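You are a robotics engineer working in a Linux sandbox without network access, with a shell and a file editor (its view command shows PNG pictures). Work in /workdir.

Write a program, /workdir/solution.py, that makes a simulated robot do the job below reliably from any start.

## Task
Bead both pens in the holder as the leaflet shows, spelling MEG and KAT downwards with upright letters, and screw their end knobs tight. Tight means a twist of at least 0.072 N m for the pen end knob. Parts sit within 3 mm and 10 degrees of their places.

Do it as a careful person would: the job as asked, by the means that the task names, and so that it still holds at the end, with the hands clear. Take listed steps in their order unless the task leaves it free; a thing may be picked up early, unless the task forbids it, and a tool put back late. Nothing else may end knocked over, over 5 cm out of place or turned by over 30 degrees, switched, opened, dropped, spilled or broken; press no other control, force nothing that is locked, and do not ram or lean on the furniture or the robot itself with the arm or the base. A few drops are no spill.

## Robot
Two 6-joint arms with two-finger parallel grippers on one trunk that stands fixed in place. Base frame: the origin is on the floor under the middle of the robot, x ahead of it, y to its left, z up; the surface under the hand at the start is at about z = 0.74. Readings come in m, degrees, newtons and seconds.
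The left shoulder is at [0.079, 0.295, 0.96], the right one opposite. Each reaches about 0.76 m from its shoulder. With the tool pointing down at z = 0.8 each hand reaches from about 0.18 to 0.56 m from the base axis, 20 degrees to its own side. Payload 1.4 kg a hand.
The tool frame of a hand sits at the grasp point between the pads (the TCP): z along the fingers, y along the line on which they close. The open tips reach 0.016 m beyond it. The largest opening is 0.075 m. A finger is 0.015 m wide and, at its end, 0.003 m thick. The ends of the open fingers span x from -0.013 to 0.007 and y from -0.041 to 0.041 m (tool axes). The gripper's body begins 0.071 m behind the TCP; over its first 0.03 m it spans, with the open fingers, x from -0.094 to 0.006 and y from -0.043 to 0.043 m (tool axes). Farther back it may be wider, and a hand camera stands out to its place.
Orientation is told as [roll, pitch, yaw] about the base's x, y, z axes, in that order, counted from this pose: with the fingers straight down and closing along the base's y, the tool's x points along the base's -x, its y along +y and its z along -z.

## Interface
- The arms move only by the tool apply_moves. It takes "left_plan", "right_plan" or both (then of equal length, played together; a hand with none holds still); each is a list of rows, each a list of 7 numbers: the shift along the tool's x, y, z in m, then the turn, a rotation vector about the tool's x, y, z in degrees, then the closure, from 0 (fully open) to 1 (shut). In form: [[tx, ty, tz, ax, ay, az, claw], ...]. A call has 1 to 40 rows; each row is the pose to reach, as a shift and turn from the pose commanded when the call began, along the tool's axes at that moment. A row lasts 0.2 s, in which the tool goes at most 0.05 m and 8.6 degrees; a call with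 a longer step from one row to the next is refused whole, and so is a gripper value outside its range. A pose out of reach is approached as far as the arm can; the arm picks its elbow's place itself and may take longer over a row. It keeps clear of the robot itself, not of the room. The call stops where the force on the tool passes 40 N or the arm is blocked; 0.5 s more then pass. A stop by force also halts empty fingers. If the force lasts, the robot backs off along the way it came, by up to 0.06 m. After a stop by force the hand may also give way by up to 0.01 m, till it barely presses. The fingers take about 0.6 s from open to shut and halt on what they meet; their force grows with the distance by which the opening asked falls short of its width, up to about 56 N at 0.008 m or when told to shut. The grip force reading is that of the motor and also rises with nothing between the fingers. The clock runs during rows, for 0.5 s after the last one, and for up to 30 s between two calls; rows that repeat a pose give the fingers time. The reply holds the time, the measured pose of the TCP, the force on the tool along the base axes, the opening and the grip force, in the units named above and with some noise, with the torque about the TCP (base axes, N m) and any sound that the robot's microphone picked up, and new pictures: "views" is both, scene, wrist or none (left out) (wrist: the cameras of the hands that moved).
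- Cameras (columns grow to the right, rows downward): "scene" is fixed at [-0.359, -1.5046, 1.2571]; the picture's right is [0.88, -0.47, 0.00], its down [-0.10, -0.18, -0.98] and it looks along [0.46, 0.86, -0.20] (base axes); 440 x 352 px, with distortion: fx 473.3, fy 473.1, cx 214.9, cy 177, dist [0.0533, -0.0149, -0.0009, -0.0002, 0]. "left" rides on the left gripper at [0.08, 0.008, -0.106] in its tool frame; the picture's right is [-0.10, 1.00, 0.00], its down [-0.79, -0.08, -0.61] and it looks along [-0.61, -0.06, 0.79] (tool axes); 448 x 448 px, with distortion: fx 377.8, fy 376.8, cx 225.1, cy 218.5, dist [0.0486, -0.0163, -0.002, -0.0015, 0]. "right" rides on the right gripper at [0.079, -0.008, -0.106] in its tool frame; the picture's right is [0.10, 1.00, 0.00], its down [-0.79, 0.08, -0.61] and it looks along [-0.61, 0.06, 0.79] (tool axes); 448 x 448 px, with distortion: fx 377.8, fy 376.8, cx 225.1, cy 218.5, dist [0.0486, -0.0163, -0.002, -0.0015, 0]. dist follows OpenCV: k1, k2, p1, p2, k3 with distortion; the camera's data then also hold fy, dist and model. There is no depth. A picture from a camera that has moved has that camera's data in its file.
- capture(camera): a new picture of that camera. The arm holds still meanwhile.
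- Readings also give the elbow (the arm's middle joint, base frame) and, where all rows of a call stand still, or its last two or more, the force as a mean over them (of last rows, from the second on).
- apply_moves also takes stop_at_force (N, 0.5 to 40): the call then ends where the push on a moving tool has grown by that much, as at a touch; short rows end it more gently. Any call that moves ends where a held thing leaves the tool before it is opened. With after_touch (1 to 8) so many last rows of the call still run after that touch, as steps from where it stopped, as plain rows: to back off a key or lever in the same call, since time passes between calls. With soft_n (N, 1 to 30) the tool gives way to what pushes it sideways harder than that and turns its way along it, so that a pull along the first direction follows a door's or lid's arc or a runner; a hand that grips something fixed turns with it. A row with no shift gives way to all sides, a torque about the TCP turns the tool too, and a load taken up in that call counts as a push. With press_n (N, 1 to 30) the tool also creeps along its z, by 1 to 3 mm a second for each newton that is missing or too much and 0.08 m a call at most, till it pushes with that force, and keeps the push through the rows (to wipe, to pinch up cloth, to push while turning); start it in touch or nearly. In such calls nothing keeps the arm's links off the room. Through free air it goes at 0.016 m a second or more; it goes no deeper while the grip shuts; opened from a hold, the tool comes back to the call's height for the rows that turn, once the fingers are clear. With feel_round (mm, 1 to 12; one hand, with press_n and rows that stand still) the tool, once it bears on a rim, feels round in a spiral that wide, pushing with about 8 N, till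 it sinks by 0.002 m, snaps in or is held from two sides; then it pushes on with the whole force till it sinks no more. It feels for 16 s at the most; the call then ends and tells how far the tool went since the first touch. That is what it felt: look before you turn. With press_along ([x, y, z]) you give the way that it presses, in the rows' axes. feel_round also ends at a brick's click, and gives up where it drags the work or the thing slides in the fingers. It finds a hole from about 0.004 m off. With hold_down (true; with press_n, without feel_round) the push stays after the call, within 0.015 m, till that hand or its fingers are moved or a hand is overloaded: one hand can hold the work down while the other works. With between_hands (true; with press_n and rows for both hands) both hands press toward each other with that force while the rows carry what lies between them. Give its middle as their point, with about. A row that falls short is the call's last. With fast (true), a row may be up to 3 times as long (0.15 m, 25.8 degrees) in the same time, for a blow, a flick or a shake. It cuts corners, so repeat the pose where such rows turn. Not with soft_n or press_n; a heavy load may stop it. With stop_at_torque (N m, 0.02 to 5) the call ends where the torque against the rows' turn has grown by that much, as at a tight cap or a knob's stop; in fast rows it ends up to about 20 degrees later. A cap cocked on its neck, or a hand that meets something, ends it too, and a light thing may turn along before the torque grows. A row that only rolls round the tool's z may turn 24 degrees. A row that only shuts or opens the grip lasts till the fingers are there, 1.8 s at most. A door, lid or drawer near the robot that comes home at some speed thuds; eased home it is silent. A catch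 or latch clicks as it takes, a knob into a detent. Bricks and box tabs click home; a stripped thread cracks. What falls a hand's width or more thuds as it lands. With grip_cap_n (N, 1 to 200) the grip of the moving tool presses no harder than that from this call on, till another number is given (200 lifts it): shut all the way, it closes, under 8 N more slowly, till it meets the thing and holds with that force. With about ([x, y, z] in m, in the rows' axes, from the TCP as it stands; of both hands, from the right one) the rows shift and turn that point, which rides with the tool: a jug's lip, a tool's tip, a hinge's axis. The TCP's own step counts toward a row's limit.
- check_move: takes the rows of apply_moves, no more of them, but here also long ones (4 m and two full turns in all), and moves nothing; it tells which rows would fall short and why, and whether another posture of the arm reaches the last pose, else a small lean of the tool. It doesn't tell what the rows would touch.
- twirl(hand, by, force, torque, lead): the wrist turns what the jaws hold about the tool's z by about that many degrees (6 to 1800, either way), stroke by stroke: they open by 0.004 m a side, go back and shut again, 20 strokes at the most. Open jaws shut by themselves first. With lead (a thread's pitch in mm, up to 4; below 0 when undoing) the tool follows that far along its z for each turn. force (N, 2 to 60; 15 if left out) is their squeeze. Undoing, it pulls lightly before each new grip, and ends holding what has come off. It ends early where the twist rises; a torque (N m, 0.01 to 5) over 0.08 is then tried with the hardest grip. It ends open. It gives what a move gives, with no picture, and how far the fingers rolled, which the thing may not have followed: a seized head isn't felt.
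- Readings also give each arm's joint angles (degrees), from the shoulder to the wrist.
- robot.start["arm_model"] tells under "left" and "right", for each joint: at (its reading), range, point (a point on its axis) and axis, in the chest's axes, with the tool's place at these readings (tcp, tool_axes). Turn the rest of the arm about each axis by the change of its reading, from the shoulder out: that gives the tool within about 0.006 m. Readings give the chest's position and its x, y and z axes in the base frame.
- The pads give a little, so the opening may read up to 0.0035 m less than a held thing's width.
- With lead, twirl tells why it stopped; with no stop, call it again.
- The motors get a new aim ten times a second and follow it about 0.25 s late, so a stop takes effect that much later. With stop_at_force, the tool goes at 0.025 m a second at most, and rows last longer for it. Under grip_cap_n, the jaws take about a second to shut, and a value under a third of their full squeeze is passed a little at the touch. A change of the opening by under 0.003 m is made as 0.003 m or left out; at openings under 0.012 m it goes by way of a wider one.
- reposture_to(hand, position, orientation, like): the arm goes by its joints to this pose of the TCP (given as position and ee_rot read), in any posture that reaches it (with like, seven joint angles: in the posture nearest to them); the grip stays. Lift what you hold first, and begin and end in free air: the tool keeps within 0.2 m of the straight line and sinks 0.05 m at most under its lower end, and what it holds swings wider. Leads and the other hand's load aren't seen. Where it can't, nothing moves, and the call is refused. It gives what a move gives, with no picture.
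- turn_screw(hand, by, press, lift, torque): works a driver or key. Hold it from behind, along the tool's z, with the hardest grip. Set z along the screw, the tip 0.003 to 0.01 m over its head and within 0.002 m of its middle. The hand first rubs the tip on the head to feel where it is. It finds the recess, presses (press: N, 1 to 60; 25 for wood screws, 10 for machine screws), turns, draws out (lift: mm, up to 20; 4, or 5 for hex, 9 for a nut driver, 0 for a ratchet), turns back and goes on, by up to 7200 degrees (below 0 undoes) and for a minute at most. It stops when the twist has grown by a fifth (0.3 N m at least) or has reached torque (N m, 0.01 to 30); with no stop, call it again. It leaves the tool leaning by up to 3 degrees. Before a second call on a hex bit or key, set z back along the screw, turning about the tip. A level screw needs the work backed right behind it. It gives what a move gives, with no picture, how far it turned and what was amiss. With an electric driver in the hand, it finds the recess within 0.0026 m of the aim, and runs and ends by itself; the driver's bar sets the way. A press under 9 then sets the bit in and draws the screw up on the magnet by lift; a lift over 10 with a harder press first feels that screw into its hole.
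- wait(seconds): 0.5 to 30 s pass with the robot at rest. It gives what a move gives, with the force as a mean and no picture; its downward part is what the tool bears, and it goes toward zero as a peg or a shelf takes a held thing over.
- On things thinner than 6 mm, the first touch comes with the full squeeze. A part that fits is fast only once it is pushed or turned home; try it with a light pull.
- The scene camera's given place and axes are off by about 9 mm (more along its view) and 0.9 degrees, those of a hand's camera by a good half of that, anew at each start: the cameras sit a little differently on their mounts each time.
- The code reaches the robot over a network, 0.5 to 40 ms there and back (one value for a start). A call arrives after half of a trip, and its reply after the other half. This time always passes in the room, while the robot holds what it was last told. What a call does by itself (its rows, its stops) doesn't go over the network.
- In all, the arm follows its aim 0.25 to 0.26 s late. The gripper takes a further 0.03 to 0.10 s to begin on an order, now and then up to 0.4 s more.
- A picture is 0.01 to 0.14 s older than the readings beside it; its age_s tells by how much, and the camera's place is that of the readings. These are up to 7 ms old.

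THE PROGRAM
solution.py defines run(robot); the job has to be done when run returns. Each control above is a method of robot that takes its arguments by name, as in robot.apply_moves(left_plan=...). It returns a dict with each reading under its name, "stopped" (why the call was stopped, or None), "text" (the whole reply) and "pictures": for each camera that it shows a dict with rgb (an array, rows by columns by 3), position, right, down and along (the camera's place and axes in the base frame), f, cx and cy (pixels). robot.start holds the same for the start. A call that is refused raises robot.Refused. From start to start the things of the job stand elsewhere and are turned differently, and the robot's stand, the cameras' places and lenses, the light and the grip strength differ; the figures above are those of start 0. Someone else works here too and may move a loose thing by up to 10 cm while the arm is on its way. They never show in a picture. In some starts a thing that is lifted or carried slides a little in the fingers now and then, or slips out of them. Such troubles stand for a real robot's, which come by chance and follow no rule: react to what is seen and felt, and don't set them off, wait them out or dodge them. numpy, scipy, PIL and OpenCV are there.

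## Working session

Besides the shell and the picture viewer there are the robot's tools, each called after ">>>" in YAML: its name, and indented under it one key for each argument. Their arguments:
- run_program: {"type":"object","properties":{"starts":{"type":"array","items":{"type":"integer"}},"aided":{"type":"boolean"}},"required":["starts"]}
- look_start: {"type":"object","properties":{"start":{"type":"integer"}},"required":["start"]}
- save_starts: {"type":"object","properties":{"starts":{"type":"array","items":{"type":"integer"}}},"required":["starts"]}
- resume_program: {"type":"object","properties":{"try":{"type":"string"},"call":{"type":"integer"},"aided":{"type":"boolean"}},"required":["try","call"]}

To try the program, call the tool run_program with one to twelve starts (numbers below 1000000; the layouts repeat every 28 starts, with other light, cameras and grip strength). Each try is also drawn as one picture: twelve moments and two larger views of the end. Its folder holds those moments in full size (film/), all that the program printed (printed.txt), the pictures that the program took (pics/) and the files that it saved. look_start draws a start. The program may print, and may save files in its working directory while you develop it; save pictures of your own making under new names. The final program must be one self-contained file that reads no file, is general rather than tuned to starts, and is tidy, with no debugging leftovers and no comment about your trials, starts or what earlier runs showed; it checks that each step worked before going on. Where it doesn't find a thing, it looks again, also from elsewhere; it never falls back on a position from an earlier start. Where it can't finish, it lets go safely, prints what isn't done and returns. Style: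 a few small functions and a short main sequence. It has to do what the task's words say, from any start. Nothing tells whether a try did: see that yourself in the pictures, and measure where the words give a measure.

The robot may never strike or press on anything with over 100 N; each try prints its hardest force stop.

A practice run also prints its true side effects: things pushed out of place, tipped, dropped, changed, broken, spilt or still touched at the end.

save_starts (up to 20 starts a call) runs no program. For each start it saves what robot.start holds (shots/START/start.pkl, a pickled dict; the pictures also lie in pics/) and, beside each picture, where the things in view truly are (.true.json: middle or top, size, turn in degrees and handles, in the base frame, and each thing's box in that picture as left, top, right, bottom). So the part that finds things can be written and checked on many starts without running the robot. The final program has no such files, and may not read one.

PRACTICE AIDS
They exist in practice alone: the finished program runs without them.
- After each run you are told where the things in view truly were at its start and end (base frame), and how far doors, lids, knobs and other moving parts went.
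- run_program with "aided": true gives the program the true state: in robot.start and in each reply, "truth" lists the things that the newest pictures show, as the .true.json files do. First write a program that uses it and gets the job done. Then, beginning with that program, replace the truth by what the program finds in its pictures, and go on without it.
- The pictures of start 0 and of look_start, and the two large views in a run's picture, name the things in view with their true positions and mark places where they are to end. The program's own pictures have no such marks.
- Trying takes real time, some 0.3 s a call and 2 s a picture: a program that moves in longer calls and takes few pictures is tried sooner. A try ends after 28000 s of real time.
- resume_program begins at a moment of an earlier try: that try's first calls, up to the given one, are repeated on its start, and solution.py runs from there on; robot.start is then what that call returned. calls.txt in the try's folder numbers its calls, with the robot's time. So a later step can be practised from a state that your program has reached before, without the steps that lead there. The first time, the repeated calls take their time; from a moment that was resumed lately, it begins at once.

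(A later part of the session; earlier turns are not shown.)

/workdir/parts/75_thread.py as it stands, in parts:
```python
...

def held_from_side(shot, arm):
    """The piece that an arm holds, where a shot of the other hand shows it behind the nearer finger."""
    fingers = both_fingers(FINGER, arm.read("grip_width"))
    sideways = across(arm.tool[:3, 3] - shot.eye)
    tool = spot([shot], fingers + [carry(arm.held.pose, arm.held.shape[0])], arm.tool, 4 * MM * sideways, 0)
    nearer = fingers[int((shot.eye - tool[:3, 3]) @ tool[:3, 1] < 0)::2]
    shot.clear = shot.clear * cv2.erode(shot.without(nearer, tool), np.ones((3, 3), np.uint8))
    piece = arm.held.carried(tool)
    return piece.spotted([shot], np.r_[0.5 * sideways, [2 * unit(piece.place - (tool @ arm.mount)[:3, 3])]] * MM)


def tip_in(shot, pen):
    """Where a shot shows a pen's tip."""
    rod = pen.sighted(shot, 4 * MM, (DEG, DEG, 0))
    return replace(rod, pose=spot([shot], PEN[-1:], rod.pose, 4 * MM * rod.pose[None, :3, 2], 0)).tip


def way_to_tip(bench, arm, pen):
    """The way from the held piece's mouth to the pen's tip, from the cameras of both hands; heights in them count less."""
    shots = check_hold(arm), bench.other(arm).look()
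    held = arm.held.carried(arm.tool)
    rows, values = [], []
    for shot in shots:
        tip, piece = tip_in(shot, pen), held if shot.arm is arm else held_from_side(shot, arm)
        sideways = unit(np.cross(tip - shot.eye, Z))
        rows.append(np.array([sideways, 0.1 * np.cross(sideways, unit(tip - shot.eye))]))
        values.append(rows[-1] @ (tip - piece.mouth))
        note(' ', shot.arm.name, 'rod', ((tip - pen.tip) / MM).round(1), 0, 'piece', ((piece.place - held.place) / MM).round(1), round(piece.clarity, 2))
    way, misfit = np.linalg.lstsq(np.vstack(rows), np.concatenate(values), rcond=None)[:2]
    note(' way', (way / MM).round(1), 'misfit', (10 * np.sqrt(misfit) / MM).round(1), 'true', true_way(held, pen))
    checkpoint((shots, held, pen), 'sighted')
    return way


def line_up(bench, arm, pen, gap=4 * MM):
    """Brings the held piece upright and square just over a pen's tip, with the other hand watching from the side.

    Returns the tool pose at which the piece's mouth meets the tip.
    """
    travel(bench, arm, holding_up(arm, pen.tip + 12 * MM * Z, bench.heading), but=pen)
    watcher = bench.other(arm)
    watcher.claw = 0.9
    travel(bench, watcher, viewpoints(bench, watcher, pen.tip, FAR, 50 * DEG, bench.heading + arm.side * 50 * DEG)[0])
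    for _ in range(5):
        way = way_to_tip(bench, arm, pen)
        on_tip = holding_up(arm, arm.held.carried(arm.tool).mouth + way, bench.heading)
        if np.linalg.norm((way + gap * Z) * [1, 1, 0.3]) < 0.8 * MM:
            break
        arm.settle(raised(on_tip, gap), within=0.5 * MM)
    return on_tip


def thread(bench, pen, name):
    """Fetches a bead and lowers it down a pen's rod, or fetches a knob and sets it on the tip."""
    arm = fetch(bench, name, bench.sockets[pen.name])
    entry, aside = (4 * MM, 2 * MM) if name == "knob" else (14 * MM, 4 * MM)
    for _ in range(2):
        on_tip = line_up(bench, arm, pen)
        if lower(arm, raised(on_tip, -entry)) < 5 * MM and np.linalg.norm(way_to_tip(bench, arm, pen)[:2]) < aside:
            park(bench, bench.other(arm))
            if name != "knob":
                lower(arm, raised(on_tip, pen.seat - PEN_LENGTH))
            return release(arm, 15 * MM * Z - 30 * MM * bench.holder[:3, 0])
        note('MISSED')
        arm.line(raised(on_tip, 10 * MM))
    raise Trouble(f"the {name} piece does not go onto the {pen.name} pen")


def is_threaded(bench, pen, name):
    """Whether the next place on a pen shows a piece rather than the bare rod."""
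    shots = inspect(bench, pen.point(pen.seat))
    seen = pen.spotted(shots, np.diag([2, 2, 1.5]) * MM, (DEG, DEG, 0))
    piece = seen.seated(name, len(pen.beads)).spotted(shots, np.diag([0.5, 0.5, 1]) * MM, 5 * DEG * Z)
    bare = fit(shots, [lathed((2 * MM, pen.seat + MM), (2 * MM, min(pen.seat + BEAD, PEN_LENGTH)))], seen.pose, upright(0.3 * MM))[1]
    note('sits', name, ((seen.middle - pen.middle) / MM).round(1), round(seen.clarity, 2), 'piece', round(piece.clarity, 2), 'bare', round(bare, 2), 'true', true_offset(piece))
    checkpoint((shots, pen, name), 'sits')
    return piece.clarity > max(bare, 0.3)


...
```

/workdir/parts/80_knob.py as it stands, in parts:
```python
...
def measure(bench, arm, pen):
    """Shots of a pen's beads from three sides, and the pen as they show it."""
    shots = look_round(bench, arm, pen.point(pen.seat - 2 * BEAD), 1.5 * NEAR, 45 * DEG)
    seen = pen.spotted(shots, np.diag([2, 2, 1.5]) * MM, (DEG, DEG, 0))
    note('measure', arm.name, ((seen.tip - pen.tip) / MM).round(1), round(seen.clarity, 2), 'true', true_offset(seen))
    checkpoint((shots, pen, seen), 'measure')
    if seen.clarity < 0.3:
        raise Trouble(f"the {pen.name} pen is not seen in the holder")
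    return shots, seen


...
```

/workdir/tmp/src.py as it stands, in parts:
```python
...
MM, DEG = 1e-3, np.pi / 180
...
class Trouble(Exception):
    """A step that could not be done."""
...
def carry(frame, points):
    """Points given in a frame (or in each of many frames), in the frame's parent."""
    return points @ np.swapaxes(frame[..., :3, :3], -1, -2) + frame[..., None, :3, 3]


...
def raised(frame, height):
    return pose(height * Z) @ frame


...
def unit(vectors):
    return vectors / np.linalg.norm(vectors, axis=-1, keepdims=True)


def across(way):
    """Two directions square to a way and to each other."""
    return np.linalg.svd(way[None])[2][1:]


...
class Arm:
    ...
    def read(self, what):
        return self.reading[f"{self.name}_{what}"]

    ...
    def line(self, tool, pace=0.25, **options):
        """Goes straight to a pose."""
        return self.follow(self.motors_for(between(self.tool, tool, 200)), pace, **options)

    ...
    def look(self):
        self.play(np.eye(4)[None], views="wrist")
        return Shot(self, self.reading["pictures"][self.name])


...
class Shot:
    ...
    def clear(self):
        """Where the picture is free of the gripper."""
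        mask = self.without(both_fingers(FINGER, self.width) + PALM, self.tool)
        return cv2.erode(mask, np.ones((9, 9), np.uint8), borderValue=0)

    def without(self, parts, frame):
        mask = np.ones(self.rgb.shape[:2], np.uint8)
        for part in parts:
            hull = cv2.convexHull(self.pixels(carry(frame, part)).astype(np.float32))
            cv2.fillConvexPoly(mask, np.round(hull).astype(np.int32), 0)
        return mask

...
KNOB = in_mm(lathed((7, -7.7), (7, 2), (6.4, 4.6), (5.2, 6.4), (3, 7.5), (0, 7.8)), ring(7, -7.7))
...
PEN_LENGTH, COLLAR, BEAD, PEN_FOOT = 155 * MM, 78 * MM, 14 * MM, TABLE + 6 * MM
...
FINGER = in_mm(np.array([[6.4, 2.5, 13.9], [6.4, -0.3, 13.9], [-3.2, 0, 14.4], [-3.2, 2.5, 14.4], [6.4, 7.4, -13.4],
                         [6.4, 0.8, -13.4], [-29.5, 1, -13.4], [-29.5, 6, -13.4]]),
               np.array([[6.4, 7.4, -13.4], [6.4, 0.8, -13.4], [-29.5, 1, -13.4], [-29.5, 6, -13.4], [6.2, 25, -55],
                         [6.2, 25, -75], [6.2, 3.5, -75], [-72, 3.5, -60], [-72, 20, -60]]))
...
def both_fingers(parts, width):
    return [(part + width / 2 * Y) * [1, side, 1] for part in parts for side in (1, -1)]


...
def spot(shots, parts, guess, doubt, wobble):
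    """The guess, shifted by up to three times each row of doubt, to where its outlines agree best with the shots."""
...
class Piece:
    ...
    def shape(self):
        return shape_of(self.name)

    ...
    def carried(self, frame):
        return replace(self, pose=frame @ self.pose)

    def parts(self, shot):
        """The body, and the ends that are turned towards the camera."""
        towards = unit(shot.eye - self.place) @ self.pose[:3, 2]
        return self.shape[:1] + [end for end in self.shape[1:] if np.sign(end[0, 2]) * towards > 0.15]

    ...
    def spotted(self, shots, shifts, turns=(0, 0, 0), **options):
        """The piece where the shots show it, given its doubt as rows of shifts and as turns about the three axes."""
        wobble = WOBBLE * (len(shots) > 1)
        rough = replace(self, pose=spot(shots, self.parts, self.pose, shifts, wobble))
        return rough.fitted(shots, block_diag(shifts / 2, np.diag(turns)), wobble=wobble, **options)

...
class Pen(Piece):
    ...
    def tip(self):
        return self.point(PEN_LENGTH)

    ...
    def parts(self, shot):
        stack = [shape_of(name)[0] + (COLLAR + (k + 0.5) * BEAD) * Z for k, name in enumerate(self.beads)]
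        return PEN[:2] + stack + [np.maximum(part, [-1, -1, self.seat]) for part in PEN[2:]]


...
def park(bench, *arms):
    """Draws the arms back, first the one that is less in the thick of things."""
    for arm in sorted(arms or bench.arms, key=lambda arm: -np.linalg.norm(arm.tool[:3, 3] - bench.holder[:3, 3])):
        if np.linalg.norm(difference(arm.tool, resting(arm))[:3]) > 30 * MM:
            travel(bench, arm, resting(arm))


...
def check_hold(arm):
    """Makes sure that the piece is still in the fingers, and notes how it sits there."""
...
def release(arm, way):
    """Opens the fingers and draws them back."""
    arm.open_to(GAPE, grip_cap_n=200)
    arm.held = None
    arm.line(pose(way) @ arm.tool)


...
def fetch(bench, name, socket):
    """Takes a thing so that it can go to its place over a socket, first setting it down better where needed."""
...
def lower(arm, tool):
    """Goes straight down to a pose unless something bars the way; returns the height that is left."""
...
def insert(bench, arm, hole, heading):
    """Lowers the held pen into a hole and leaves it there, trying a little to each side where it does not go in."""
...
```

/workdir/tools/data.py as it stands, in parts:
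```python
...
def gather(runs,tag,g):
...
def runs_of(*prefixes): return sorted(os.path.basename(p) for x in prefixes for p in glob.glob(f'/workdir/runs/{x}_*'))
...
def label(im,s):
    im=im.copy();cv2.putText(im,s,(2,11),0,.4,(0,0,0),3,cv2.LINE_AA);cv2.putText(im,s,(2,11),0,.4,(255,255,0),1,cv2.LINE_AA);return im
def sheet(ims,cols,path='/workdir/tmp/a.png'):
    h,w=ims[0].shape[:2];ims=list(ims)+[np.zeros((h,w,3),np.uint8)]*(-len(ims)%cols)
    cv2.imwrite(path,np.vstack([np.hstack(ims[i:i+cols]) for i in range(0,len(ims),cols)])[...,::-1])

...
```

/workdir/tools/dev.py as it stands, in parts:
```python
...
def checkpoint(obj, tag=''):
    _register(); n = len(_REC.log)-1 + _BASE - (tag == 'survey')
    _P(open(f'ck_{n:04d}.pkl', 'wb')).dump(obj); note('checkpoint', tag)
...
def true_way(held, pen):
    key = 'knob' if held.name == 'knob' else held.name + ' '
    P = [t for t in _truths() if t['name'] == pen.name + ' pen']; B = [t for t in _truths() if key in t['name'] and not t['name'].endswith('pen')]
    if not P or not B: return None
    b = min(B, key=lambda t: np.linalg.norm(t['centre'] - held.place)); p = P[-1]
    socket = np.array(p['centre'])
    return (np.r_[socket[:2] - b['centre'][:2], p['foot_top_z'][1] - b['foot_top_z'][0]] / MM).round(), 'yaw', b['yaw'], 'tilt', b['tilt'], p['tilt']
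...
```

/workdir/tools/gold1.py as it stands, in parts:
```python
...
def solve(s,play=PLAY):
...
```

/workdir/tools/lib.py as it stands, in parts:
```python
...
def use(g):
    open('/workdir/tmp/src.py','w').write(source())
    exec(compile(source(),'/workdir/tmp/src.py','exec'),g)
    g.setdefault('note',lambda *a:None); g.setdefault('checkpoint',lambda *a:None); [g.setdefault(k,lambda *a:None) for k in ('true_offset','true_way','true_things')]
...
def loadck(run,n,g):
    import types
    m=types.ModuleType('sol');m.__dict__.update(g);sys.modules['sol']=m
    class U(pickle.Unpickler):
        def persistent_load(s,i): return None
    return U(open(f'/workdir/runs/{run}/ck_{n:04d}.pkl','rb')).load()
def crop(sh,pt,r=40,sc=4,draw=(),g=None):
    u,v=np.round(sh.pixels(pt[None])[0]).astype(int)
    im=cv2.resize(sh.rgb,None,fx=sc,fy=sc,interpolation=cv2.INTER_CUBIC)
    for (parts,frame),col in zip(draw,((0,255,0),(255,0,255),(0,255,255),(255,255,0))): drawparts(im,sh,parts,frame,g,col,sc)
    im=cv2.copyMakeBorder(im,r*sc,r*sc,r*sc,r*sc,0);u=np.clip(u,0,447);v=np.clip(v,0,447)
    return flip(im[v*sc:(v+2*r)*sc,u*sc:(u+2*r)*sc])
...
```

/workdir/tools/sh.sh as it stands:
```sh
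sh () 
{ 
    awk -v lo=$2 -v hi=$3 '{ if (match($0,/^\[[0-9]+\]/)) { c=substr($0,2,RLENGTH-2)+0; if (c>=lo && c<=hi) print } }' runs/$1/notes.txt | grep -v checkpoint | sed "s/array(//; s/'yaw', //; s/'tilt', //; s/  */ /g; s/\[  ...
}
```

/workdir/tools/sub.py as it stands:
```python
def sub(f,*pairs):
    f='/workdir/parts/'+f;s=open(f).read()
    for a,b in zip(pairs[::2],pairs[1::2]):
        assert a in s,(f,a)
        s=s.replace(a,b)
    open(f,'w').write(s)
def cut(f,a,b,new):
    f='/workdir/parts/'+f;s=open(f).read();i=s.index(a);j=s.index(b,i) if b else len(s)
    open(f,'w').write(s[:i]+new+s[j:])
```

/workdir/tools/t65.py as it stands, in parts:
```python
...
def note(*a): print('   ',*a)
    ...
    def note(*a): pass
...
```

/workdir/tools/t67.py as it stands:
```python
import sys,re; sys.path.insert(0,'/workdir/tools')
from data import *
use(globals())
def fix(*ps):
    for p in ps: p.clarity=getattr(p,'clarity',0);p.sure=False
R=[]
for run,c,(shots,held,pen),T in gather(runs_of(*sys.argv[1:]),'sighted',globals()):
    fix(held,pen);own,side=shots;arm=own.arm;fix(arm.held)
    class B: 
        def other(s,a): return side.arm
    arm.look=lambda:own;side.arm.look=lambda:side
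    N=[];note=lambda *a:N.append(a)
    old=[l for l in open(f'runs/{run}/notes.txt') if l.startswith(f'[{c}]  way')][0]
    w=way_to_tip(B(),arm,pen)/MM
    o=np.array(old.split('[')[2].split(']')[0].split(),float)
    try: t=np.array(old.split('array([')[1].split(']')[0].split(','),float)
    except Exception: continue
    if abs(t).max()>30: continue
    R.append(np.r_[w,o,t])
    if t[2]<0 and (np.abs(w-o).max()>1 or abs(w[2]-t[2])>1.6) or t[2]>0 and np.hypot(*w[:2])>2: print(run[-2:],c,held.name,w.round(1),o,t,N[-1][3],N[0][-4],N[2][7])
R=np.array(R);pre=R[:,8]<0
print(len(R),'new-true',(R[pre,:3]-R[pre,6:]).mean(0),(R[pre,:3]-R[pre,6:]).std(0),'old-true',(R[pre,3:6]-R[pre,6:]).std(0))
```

```bash
cd /workdir; cat > tools/ed.py <<'E'
from sub import *
cut('75_thread.py','def tip_in','def line_up','''def way_to_tip(bench, arm, pen):
    """The way from the held piece's mouth to the pen's tip: sideways in the pictures of both hands, and down in the other's."""
    shots = check_hold(arm), bench.other(arm).look()
    held = arm.held.carried(arm.tool)
    rows, values = [], []
    for shot, piece in zip(shots, (held, held_from_side(shots[1], arm))):
        sideways = unit(np.cross(pen.tip - shot.eye, Z))
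        rod = pen.spotted([shot], np.array([4 * MM * sideways, 1.5 * MM * Z]), (DEG, DEG, 0))
        rows += [sideways] if shot.arm is arm else list(across(rod.tip - shot.eye))
        values += [row @ (rod.tip - piece.mouth) for row in rows[len(values):]]
        note(' ', shot.arm.name, 'rod', ((rod.tip - pen.tip) / MM).round(1), round(rod.clarity, 2), 'piece', ((piece.place - held.place) / MM).round(1), round(piece.clarity, 2))
    way = np.linalg.solve(rows, values)
    note(' way', (way / MM).round(1), 'misfit', 0, 'true', true_way(held, pen))
    checkpoint((shots, held, pen), 'sighted')
    return way


''')
E
(cd tools; python3 ed.py); python3 tools/t67.py 024
```

```text
28 267 white [ 0.4  0.1 -4.9] [ 0.4  0.1 -4.6] [-2.  1. -3.] 0 0.52 0.31
28 421 blue [-1.2 -0.7 -4.2] [-0.9 -0.8 -3.3] [-1. -1. -2.] 0 0.8 0.57
28 433 blue [-0.4  0.1 -4.9] [ 0.   0.2 -4.2] [-1. -1. -3.] 0 0.8 0.58
28 478 yellow [ 2.1 -0.8 10.3] [ 0.7 -0.6 10.9] [-1. -1. 12.] 0 0.8 0.65
29 154 white [ -3.3  -1.5 -16.6] [ -3.1  -1.3 -16.3] [ -1.  -1. -15.] 0 0.44 0.47
29 272 black [ 0.6 -0.5 -4.5] [ 0.8 -0.4 -3.3] [ 1. -1. -3.] 0 0.57 0.66
29 276 black [-0.4 -0.9 -5.4] [-0.1 -0.6 -3.5] [ 0. -2. -4.] 0 0.57 0.64
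33 344 black [-0.5  0.3 -3. ] [-0.4  0.2 -2.6] [ 0.  0. -1.] 0 0.54 0.68
35 140 white [-0.1 -0.2 -3.7] [ 0.1 -0.2 -3.5] [-1.  0. -2.] 0 0.58 0.67
35 143 white [ 2.4 -0.5 15.4] [-2.  -0.2 14. ] [ 0.  0. 14.] 0 0.49 0.67
35 230 blue [ 0.2  0.6 -4.8] [ 0.4  0.6 -4.4] [-1.  0. -3.] 0 0.81 0.59
36 190 black [-0.2 -0.  -4.7] [ 0.1 -0.  -4.5] [-1.  0. -3.] 0 0.54 0.51
36 349 purple [  4.6   1.3 -11.4] [  4.5   1.3 -11.9] [  8.   2. -14.] 0 0.8 0.45
36 374 purple [ 5.1  1.5 -8.7] [ 5.1  1.4 -9.2] [  9.   1. -12.] 0 0.8 0.4
36 389 purple [ 5.  -0.1 -4.1] [ 0.2 -0.  -3.1] [ 4.  0. -4.] 0 0.78 0.61
36 401 purple [ 1.2 -2.2 -4.4] [ 1.3 -2.  -3.3] [ 5. -2. -4.] 0 0.78 0.32
36 557 red [-2.2  0.3 12.1] [-2.2  0.4 12. ] [ 1.  2. 12.] 0 0.8 0.63
36 814 knob [ -0.6  -8.4 -14.1] [ -0.5  -8.1 -13.6] [ -3.  -3. -12.] 0 0.48 0.24
36 819 knob [ 0.1 -0.2 -4. ] [ 0.2  0.2 -3.1] [-2.  5. -2.] 0 0.38 0.18
36 904 knob [-4.1  0.3 -3.8] [-0.1  0.  -4.2] [-3.  1. -4.] 0 0.49 0.48
40 367 black [-0.5 -0.9 -4.3] [-0.2 -1.3 -3. ] [ 1. -1. -4.] 0 0.53 0.59
40 373 black [-0.1  0.2 -4.6] [ 0.1 -0.1 -3.3] [ 2.  0. -4.] 0 0.54 0.59
134 new-true [-0.7982 -0.1148 -0.7011] [2.3689 1.2172 0.7846] old-true [2.3973 1.1892 0.7655]
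```

```bash
cd /workdir; source tools/sh.sh; sh 024_start36 335 362
```

```text
[337] examine purple -> purple [0.5661 0.0177 0.7416] [1.2 9.5 -5.9] up 1.0 1.44 true ([6., -14., 5.]), -81.0, 7, 0, 0)
[337] grasp right purple 5.0 h/t/r/twist/lean [87. 40. 0. 10. 40.]
[337] travel right [0.566 0.013 0.767] gap 5
[339] pick purple [-1.8 0.7 3.1] 1.07 1.44
[345] hold purple [3.2 -0.1 11.2] moved [0.8 -0.1 0.6 -0. -0.8 -0. ] 1.05 0.0129 true ([8., -14., 1.]), -90.0, -3, 1, 1)
[348] hold purple [3.3 0. 11.2] moved [0.1 0.1 0.1 0. 0.6 0. ] 1.87 0.0129 true ([1., -5., 2.]), -177.0, -90, 2, 1)
[349] right rod [-0.9 -0.1 1.8] 1.37 piece [0. 0. 0.] 1.87
[349] left rod [2. -0.4 -0.9] 1.25 piece [-2.2 -1.4 -2.1] 1.37
[349] way [4.5 1.3 -11.9] misfit [1.] true ([8., 2., -14.]), -177.0, 2, 2)
[356] hold purple [3.5 0. 11.3] moved [0.2 0. 0.1 0. 1.7 0. ] 1.8 0.0129 true ([-0., -4., 2.]), -177.0, -90, 2, 2)
[357] right rod [2.3 -1.1 1.4] 1.21 piece [0. 0. 0.] 1.8
[357] left rod [2. -0.3 -1. ] 1.17 piece [-2. -1.4 0.6] 1.21
[357] way [1.3 -0.6 -4.8] misfit [1.8] true ([5., 0., -6.]), -177.0, 2, 2)
```

```bash
cd /workdir; cat > tools/t68.py <<'E'
import sys,re; sys.path.insert(0,'/workdir/tools')
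from data import *
use(globals())
def fix(*ps):
    for p in ps: p.clarity=getattr(p,'clarity',0);p.sure=False
def variant(shot,arm,k):
    fingers = both_fingers(FINGER, arm.read("grip_width"))
    sideways = unit(np.cross(arm.tool[:3, 3] - shot.eye,Z))
    if k==0: return held_from_side(shot,arm)
    tool = spot([shot], fingers+([carry(arm.held.pose, arm.held.shape[0])] if k in(1,3) else []), arm.tool, np.array([3*sideways,1.5*Z])*MM, 0)
    nearer = fingers[int((shot.eye - tool[:3, 3]) @ tool[:3, 1] < 0)::2]
    shot.clear = shot.clear * cv2.erode(shot.without(nearer, tool), np.ones((3, 3), np.uint8))
    piece = arm.held.carried(tool)
    return piece.spotted([shot], np.array([(2.5 if k<3 else 3.5)*sideways, 1*Z]) * MM)
R=[];ims=[]
for run,c,(shots,held,pen),T in gather(runs_of(*sys.argv[1:]),'sighted',globals()):
    fix(held,pen);own,side=shots;arm=own.arm;fix(arm.held)
    arm.look=lambda:own;check_hold(arm);clear=side.clear.copy();out=[]
    sw=unit(np.cross(arm.tool[:3, 3] - side.eye,Z));h=arm.held.carried(arm.tool);P=[]
    for k in range(4):
        side.clear=clear.copy();p=variant(side,arm,k);out.append([(p.place-h.place)@sw/MM,p.clarity]);P.append(p)
    out=np.array(out);R.append(out)
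    if np.ptp(out[:,0])>.8: 
        print(run[-2:],c,held.name,out.T.round(2).tolist())
        ims.append(label(crop(side,h.place,30,4,[(p.parts(side)[:1],p.pose) for p in P[:3]],globals()),f'{run[-2:]}:{c}'))
R=np.array(R);print(R[...,1].mean(0),(R[...,1]<.4).sum(0));sheet(ims[:30],6)
E
python3 tools/t68.py 024
```

```text
29 140 white [[-0.68, -7.83, -7.83, -7.86], [0.33, 0.3, 0.3, 0.3]]
36 357 purple [[1.93, 6.52, 6.47, 6.51], [0.33, 0.6, 0.61, 0.6]]
36 368 purple [[1.96, 6.27, 6.27, 6.22], [0.35, 0.58, 0.61, 0.57]]
36 385 purple [[1.32, 5.51, 5.5, 5.46], [0.32, 0.62, 0.62, 0.62]]
36 395 purple [[0.94, 1.3, 1.3, 5.02], [0.34, 0.38, 0.38, 0.63]]
36 401 purple [[0.64, 5.4, 5.39, 5.39], [0.32, 0.6, 0.63, 0.6]]
36 412 purple [[0.96, 5.24, 5.24, 5.24], [0.35, 0.6, 0.6, 0.6]]
36 420 purple [[0.26, 5.19, 5.14, 5.18], [0.31, 0.64, 0.64, 0.64]]
36 423 purple [[0.52, 4.81, 4.88, 4.82], [0.38, 0.59, 0.6, 0.59]]
36 439 purple [[0.58, 4.82, 4.82, 4.86], [0.32, 0.62, 0.62, 0.63]]
36 450 purple [[0.81, 4.99, 4.99, 4.99], [0.34, 0.61, 0.61, 0.61]]
36 454 purple [[1.12, 5.28, 5.2, 5.22], [0.37, 0.62, 0.59, 0.61]]
36 461 purple [[1.15, 5.32, 5.32, 5.33], [0.36, 0.55, 0.55, 0.55]]
36 466 purple [[0.79, 5.21, 5.21, 5.17], [0.38, 0.58, 0.58, 0.57]]
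36 822 knob [[-0.85, -4.28, -4.28, -4.25], [0.01, 0.13, 0.13, 0.13]]
[0.5453 0.5665 0.5697 0.5682] [25 14 14 13]
```

View /workdir/tmp/a.png

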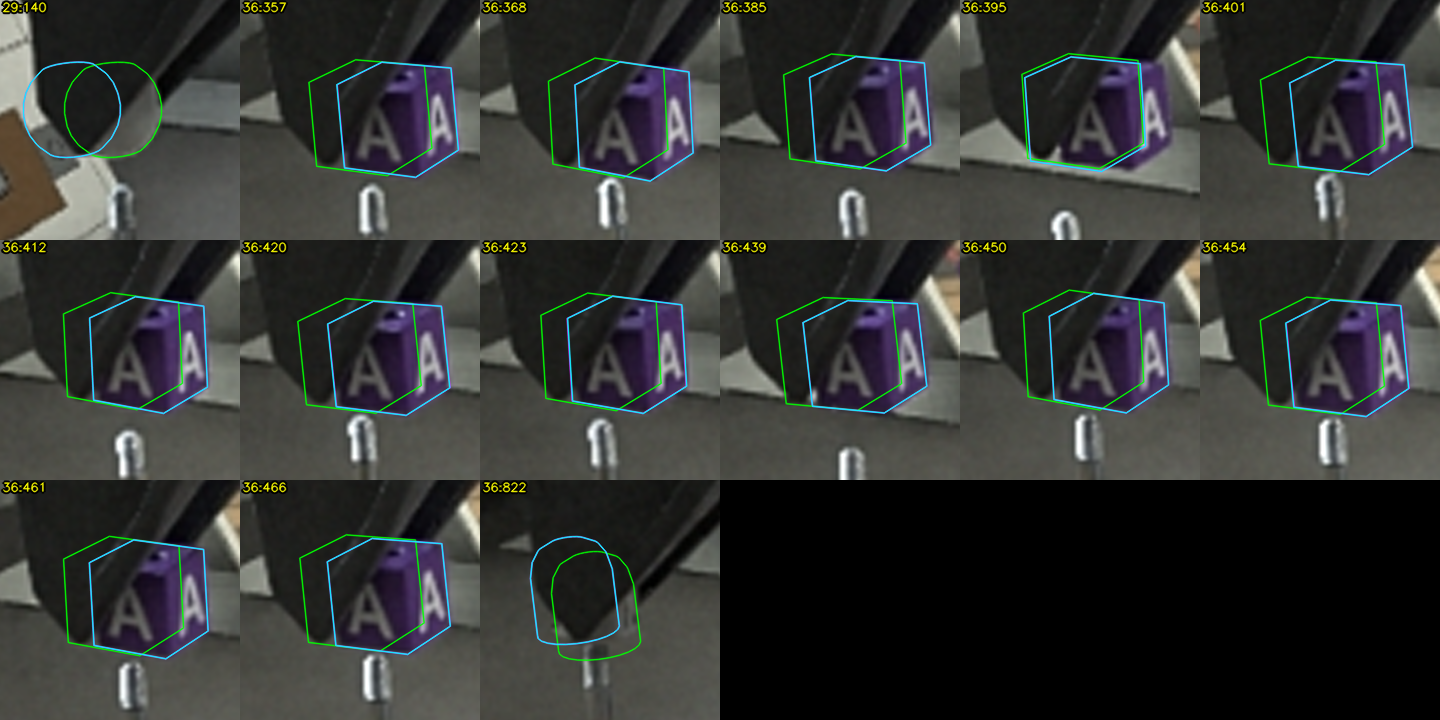

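```bash
cd /workdir; cat > tools/ed.py <<'E'
from sub import *
cut('75_thread.py','def held_from_side','def way_to_tip','''def held_from_side(shot, arm):
    """The piece that an arm holds, where a shot of the other hand shows it behind the nearer finger."""
    fingers = both_fingers(FINGER, arm.read("grip_width"))
    sideways = unit(np.cross(arm.tool[:3, 3] - shot.eye, Z))
    tool = spot([shot], fingers, arm.tool, np.array([3 * sideways, 1.5 * Z]) * MM, 0)
    nearer = fingers[int((shot.eye - tool[:3, 3]) @ tool[:3, 1] < 0)::2]
    shot.clear = shot.clear * cv2.erode(shot.without(nearer, tool), np.ones((3, 3), np.uint8))
    near, far = (arm.held.carried(tool).spotted([shot], np.array([doubt * sideways, Z]) * MM) for doubt in (1.2, 3))
    return far if far.clarity > near.clarity + 0.15 else near


''')
E
(cd tools; python3 ed.py); cat > tools/t66.py <<'E'
import sys; sys.path.insert(0,'/workdir/tools')
from data import *
use(globals())
ims=[]
for a in sys.argv[1:]:
    run,c=a.rsplit(':',1);c=int(c);run=run if '_' in run else '024_start'+run
    shots,held,pen=loadck(run,c,globals())
    arm=shots[0].arm
    for p in (held,pen,arm.held): p.clarity=0;p.sure=False
    arm.look=lambda:shots[0];check_hold(arm);held=arm.held.carried(arm.tool)
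    for shot in shots:
        piece=held if shot.arm is arm else held_from_side(shot,arm)
        sideways = unit(np.cross(pen.tip - shot.eye, Z))
        rod = pen.spotted([shot], np.array([4 * MM * sideways, 1.5 * MM * Z]), (DEG, DEG, 0))
        im=crop(shot,rod.tip,60 if shot.arm is arm else 45,3 if shot.arm is arm else 4,[(rod.parts(shot),rod.pose),(piece.parts(shot),piece.pose)],globals())
        ims.append(label(im,f'{a} {((rod.tip-pen.tip)/MM).round(1)} {rod.clarity:.2f} {piece.clarity:.2f}'))
sheet(ims,4)
E
python3 tools/t66.py 36:814 36:819 36:822 36:862 36:904 36:907
```

```text
(no output)
```

View /workdir/tmp/a.png

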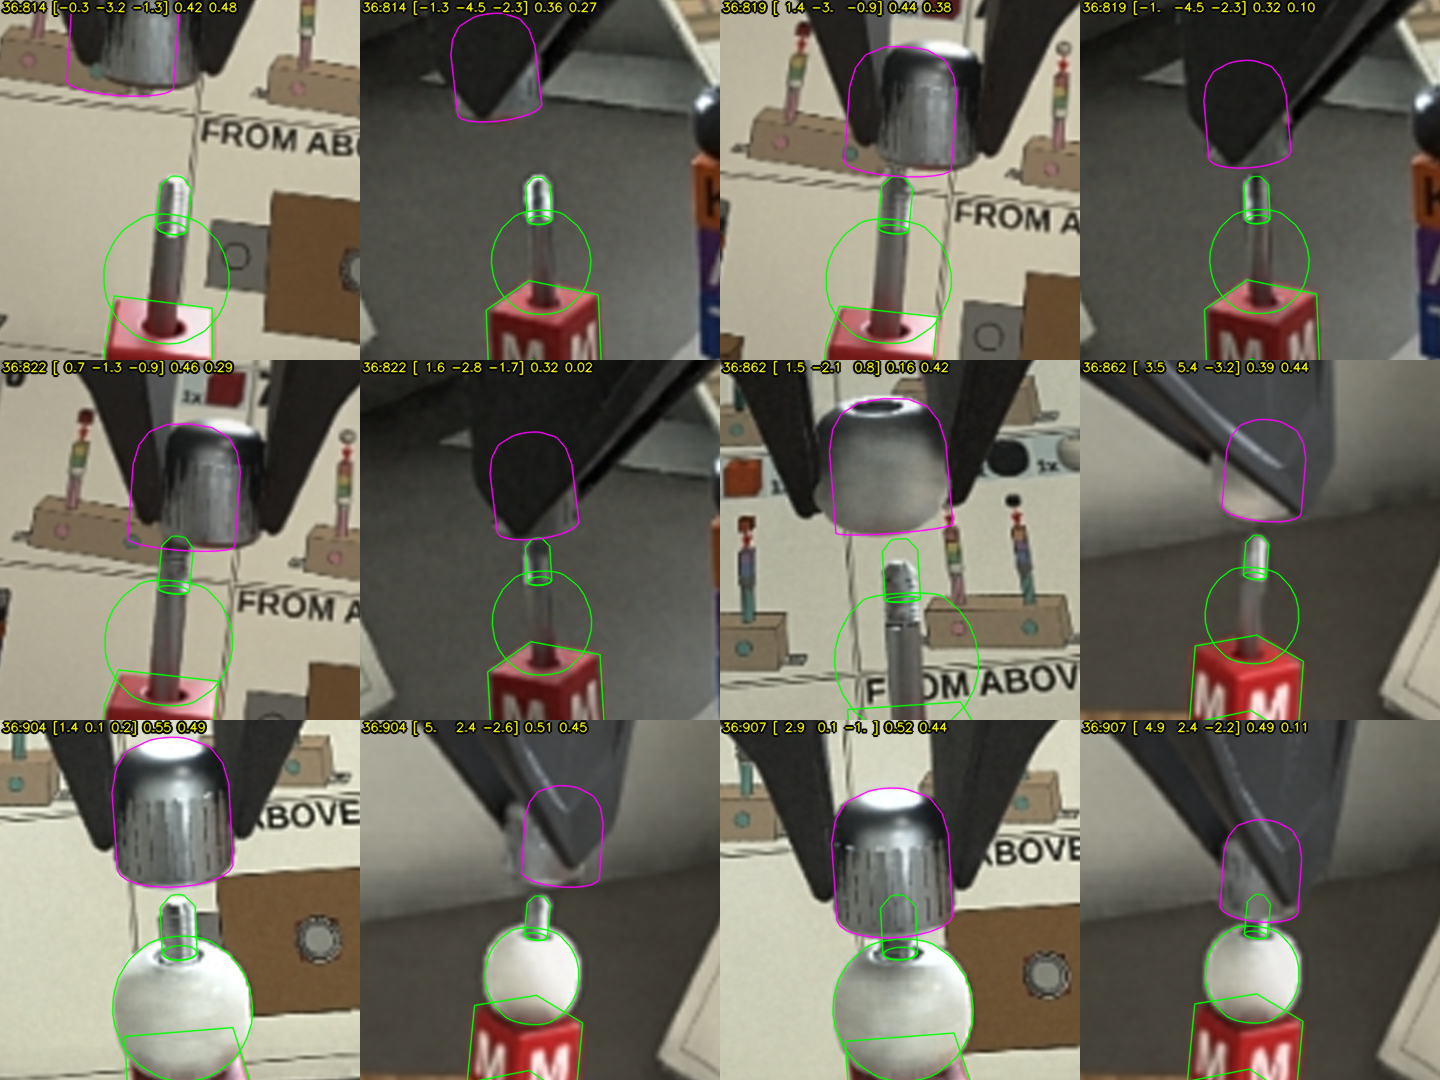

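```bash
cd /workdir; cat > tools/t69.py <<'E'
import sys; sys.path.insert(0,'/workdir/tools')
from data import *
use(globals())
ims=[]
for a in sys.argv[1:]:
    run,c=a.rsplit(':',1);c=int(c);run=run if '_' in run else '024_start'+run
    shots,held,pen=loadck(run,c,globals())
    arm=shots[0].arm;shot=shots[1]
    for p in (held,pen,arm.held): p.clarity=0;p.sure=False
    arm.look=lambda:shots[0];check_hold(arm);held=arm.held.carried(arm.tool)
    fingers = both_fingers(FINGER, arm.read("grip_width"))
    sideways = unit(np.cross(arm.tool[:3, 3] - shot.eye, Z))
    tool = spot([shot], fingers, arm.tool, np.array([3 * sideways, 1.5 * Z]) * MM, 0)
    p=held_from_side(shot,arm)
    ims.append(label(crop(shot,held.place,35,6),f'{a} {arm.held.middle/MM} {(tool-arm.tool)[:3,3]@sideways/MM:.1f} {(p.place-held.place)@sideways/MM:.1f}'))
    ims.append(crop(shot,held.place,35,6,[(fingers,tool),(held.shape[:1],tool@arm.held.pose),(held.shape[:1],p.pose)],globals()))
sheet(ims,4)
E
python3 tools/t69.py 36:898 36:904 36:907 29:140 
```

```text
Traceback (most recent call last):
  File "/workdir/tools/t69.py", line 7, in <module>
    shots,held,pen=loadck(run,c,globals())
                   ~~~~~~^^^^^^^^^^^^^^^^^
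  File "/workdir/tools/lib.py", line 61, in loadck
    return U(open(f'/workdir/runs/{run}/ck_{n:04d}.pkl','rb')).load()
             ~~~~^^^^^^^^^^^^^^^^^^^^^^^^^^^^^^^^^^^^^^^^^^^^
FileNotFoundError: [Errno 2] No such file or directory: '/workdir/runs/024_start36/ck_0898.pkl'
```

View /workdir/tmp/a.png

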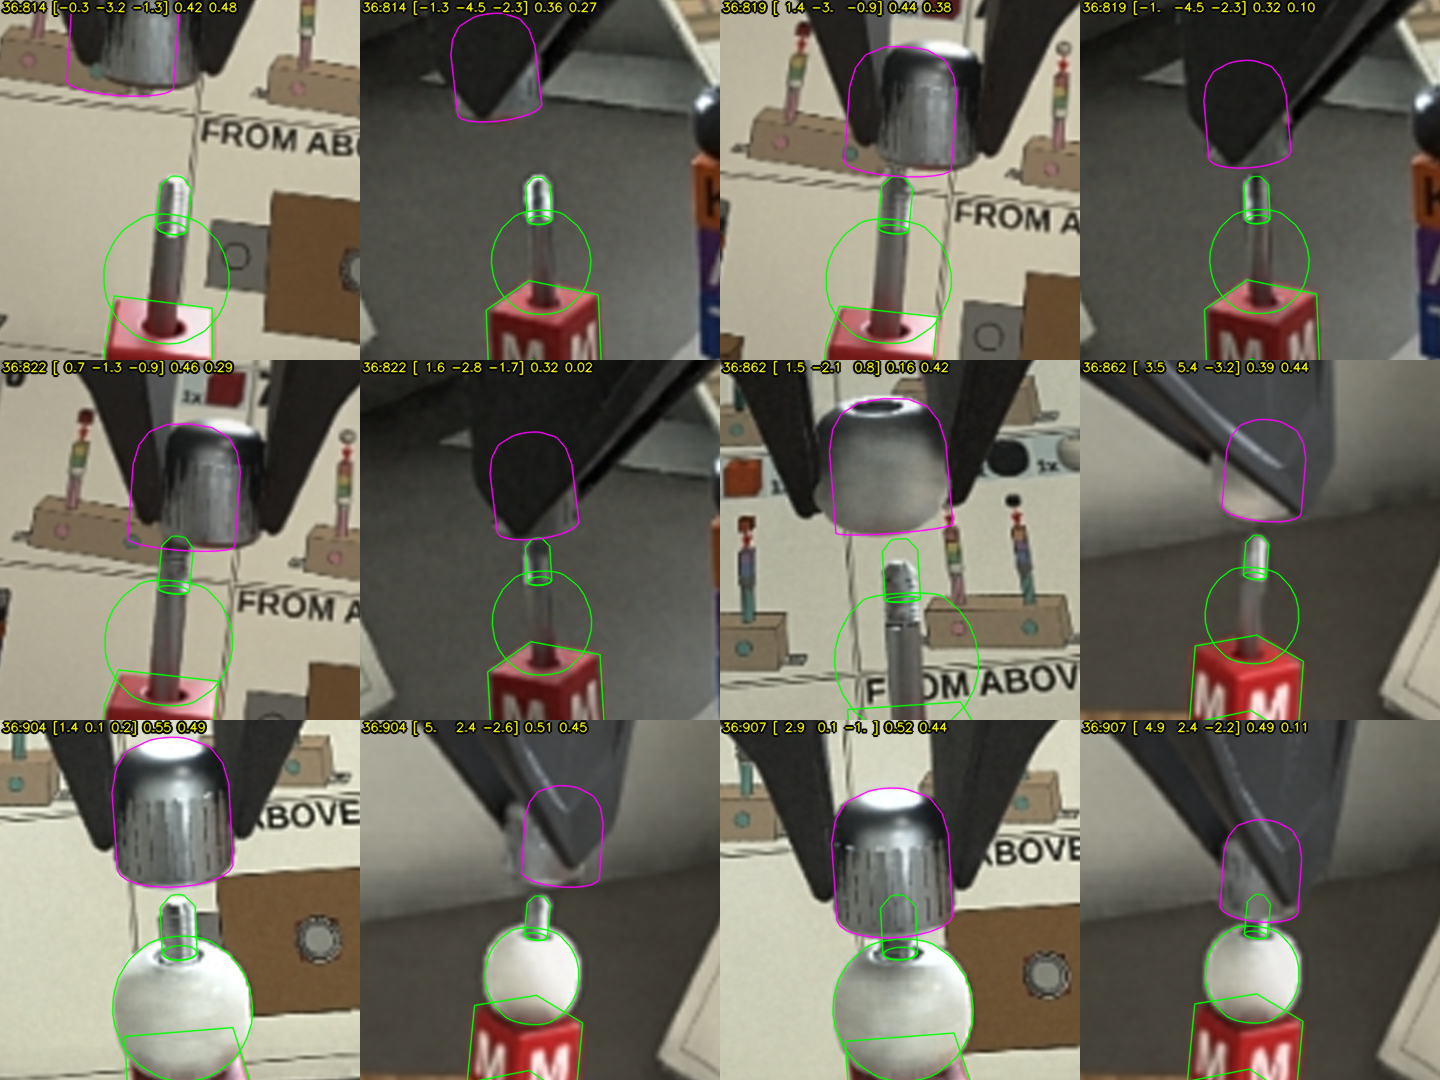

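```bash
cd /workdir; python3 tools/t69.py 36:904 36:907 29:140 36:357
```

```text
(no output)
```

View /workdir/tmp/a.png

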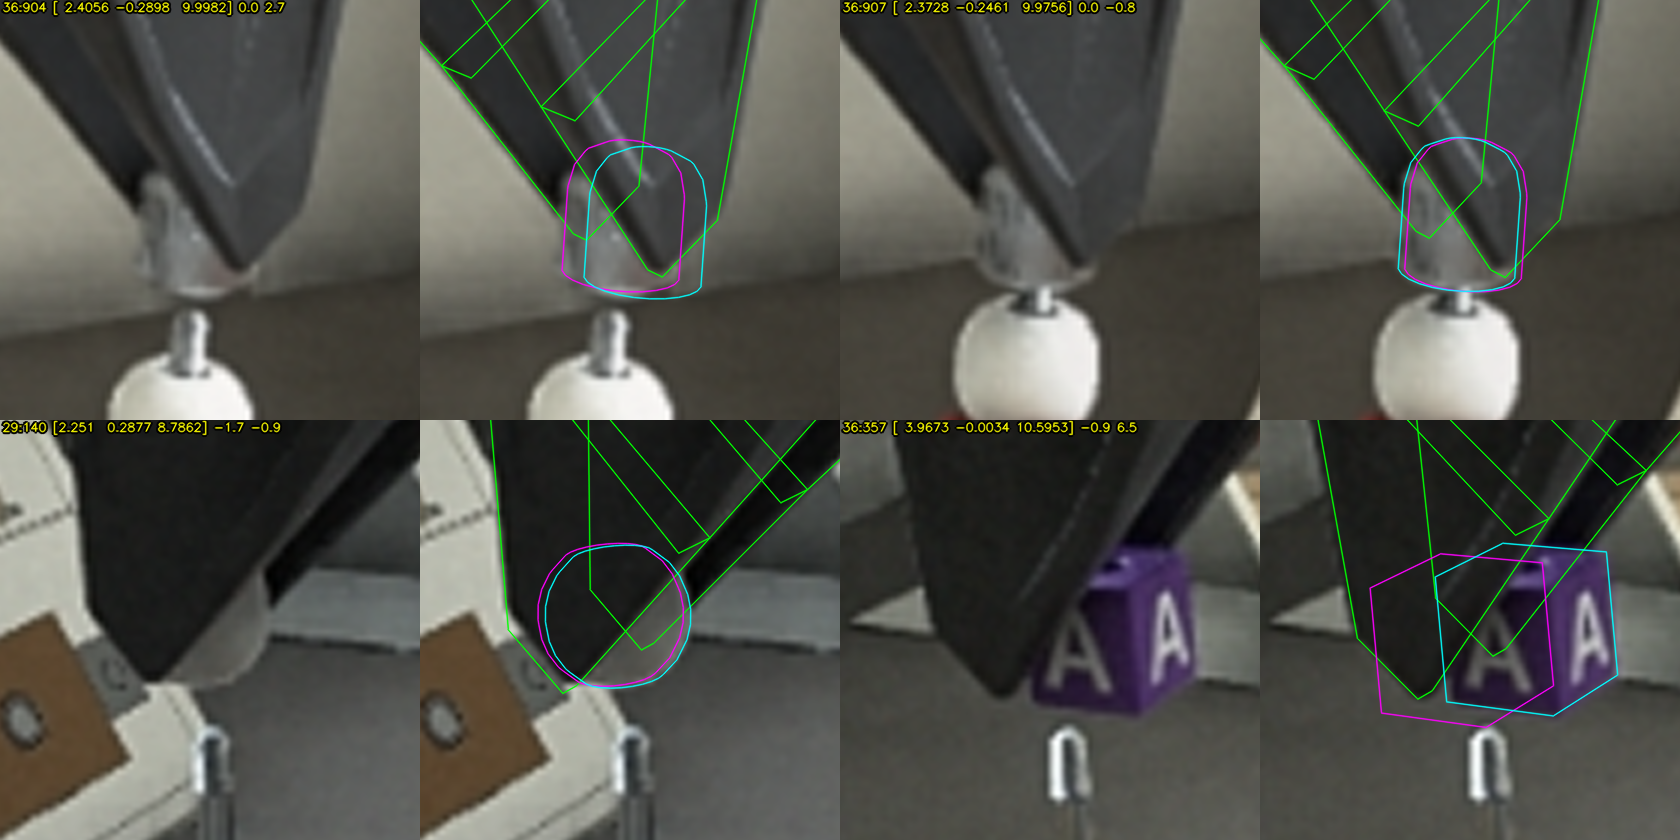

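```bash
cd /workdir; cat > tools/ed.py <<'E'
from sub import *
sub('75_thread.py','for doubt in (1.2, 3))','for doubt in (0.6, 3))','far.clarity > near.clarity + 0.15 else','far.clarity > max(near.clarity + 0.08, 0.5) else',
'def line_up(bench, arm, pen, gap=4 * MM):','def line_up(bench, arm, pen, aside, gap=4.5 * MM):',
'with the other hand watching from the side.','with the other hand watching from an angle aside.',
'arm.side * 50 * DEG)[0])','arm.side * aside)[0])')
cut('75_thread.py','def thread','def is_threaded','''def enter(bench, arm, pen, on_tip):
    """Lowers the held piece over a pen's tip; returns whether the tip is then in its hole."""
    depth, least, astray = (4 * MM, MM, 2.5 * MM) if arm.held.shape is KNOB else (14 * MM, 7 * MM, 4 * MM)
    lower(arm, raised(on_tip, -depth))
    way = way_to_tip(bench, arm, pen)
    return way[2] > least and np.linalg.norm(way[:2]) < astray


def thread(bench, pen, name):
    """Fetches a bead and lowers it down a pen's rod, or fetches a knob and sets it on the tip."""
    arm = fetch(bench, name, bench.sockets[pen.name])
    for aside in (50 * DEG, 70 * DEG, 35 * DEG):
        on_tip = line_up(bench, arm, pen, aside)
        if enter(bench, arm, pen, on_tip):
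            park(bench, bench.other(arm))
            if name != "knob":
                lower(arm, raised(on_tip, pen.seat - PEN_LENGTH))
            return release(arm, 15 * MM * Z - 30 * MM * bench.holder[:3, 0])
        note('MISSED')
        arm.line(raised(on_tip, 12 * MM))
    raise Trouble(f"the {name} piece does not go onto the {pen.name} pen")


''')
sub('80_knob.py','if seen.clarity < 0.3:','if seen.clarity < 0.15:')
E
(cd tools; python3 ed.py); python3 tools/t67.py 024
```

```text
28 261 white [ 2.6 -0.6 -9.6] [ 2.5 -0.6 -9.3] [ 0.  0. -8.] 0 0.49 0.43
28 267 white [ 0.5  0.1 -4.9] [ 0.4  0.1 -4.6] [-2.  1. -3.] 0 0.52 0.33
28 362 green [-2.2 -0.2 12.4] [-1.6 -0.4 12.7] [-2.  0. 12.] 0 0.79 0.54
28 417 blue [  3.8   0.8 -15.2] [  5.    0.7 -14.9] [  3.   0. -14.] 0 0.64 0.6
28 421 blue [-1.  -0.7 -3.9] [-0.9 -0.8 -3.3] [-1. -1. -2.] 0 0.8 0.55
28 502 purple [  4.8   1.2 -16. ] [  5.9   1.2 -16. ] [  6.  -1. -15.] 0 0.8 0.64
28 506 purple [-1.   1.6 -2.2] [ 1.3  1.5 -2.2] [ 1.  0. -2.] 0 0.82 0.51
28 510 purple [-2.5 -0.3 -3.2] [-0.8 -0.4 -3.2] [-1. -2. -3.] 0 0.81 0.55
28 522 purple [-1.9 -0.5 -5.1] [-0.7 -0.6 -5. ] [ 0. -2. -5.] 0 0.81 0.64
28 526 purple [-2.1 -0.3 12.3] [-0.9 -0.4 12.9] [ 0. -2. 13.] 0 0.84 0.61
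28 595 orange [  7.5   1.7 -15.7] [  7.6   1.7 -15.6] [  8.  -1. -14.] 0 0.77 0.67
28 600 orange [-0.1  0.2 -3.7] [ 0.1  0.1 -3.3] [ 0. -2. -2.] 0 0.74 0.64
29 154 white [ -3.6  -1.5 -14.2] [ -3.1  -1.3 -16.3] [ -1.  -1. -15.] 0 0.44 0.42
29 264 black [-0.5 -0.9 -3.9] [ 0.6 -0.9 -4.6] [ 1. -2. -3.] 0 0.58 0.67
29 272 black [-0.2 -0.6 -4.3] [ 0.8 -0.4 -3.3] [ 1. -1. -3.] 0 0.57 0.65
29 276 black [-1.3 -1.  -5. ] [-0.1 -0.6 -3.5] [ 0. -2. -4.] 0 0.57 0.66
33 333 black [ 0.4  1.1 -4.7] [ 0.6  1.1 -4.8] [ 1.  1. -3.] 0 0.54 0.69
33 344 black [-0.8  0.4 -3. ] [-0.4  0.2 -2.6] [ 0.  0. -1.] 0 0.54 0.68
35 143 white [ 2.2 -0.5 13.4] [-2.  -0.2 14. ] [ 0.  0. 14.] 0 0.49 0.66
35 201 green [-2.1  0.1 12.1] [-2.4 -0.  12.6] [-3.  1. 12.] 0 0.73 0.52
36 181 black [  0.    0.3 -10.8] [  1.3   0.2 -11.5] [  0.   1. -11.] 0 0.56 0.63
36 216 green [  4.6   3.  -13.8] [  5.7   2.9 -14.2] [  6.   0. -14.] 0 0.78 0.59
36 349 purple [  3.1   1.3 -10.9] [  4.5   1.3 -11.9] [  8.   2. -14.] 0 0.8 0.47
36 357 purple [ 6.8 -0.5 -6.2] [ 1.3 -0.6 -4.8] [ 5.  0. -6.] 0 0.77 0.61
36 368 purple [ 4.7  0.5 -4.1] [-0.5  0.4 -3.2] [ 4.  1. -4.] 0 0.8 0.61
36 374 purple [ 3.1  1.5 -8.3] [ 5.1  1.4 -9.2] [  9.   1. -12.] 0 0.8 0.48
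36 385 purple [ 6.1 -1.3 -7.8] [ 1.1 -1.3 -6.7] [ 5. -1. -7.] 0 0.8 0.62
36 389 purple [ 5.7 -0.  -4.3] [ 0.2 -0.  -3.1] [ 4.  0. -4.] 0 0.78 0.63
36 395 purple [  9.1   1.4 -11. ] [  4.4   1.4 -10.1] [  8.   1. -11.] 0 0.8 0.63
36 401 purple [ 7.  -2.1 -4.8] [ 1.3 -2.  -3.3] [ 5. -2. -4.] 0 0.78 0.63
36 412 purple [ 4.5  0.4 -7.1] [-0.7  0.4 -6.5] [ 3.  0. -7.] 0 0.8 0.6
36 420 purple [ 6.1  0.8 -3.9] [ 0.4  0.9 -2.6] [ 4.  1. -3.] 0 0.78 0.64
36 423 purple [ 5.2  1.2 -5.1] [ 0.   1.2 -4.2] [ 4.  1. -5.] 0 0.81 0.6
36 439 purple [  5.3  -0.5 -10.2] [ 0.6 -0.5 -9.3] [ 8.  0. -9.] 0 0.77 0.63
36 450 purple [ 5.   1.4 -4.3] [ 0.2  1.4 -3.9] [ 7.  2. -4.] 0 0.81 0.61
36 454 purple [ 6.1 -1.9 -5.3] [ 1.4 -1.9 -4.4] [ 8. -1. -4.] 0 0.78 0.59
36 461 purple [ 4.3  1.1 -4.7] [-0.6  1.1 -4.1] [ 7.  2. -4.] 0 0.81 0.55
36 466 purple [ 5.4 -1.3 -4.7] [ 0.5 -1.3 -3.8] [ 7.  0. -4.] 0 0.77 0.58
36 557 red [-2.2  0.3 12.1] [-2.2  0.4 12. ] [ 1.  2. 12.] 0 0.8 0.61
36 814 knob [ -1.4  -8.4 -14.2] [ -0.5  -8.1 -13.6] [ -3.  -3. -12.] 0 0.48 0.33
36 819 knob [-1.5 -0.3 -4.5] [ 0.2  0.2 -3.1] [-2.  5. -2.] 0 0.38 0.02
40 347 black [ -0.2  -2.  -13.7] [  1.2  -2.1 -14.2] [  2.  -2. -13.] 0 0.57 0.65
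40 367 black [-0.9 -0.9 -4.2] [-0.2 -1.3 -3. ] [ 1. -1. -4.] 0 0.53 0.63
40 373 black [-0.5  0.2 -4.6] [ 0.1 -0.1 -3.3] [ 2.  0. -4.] 0 0.54 0.62
134 new-true [-0.4413 -0.0909 -0.6303] [1.8906 1.2286 0.8206] old-true [2.3973 1.1892 0.7655]
```

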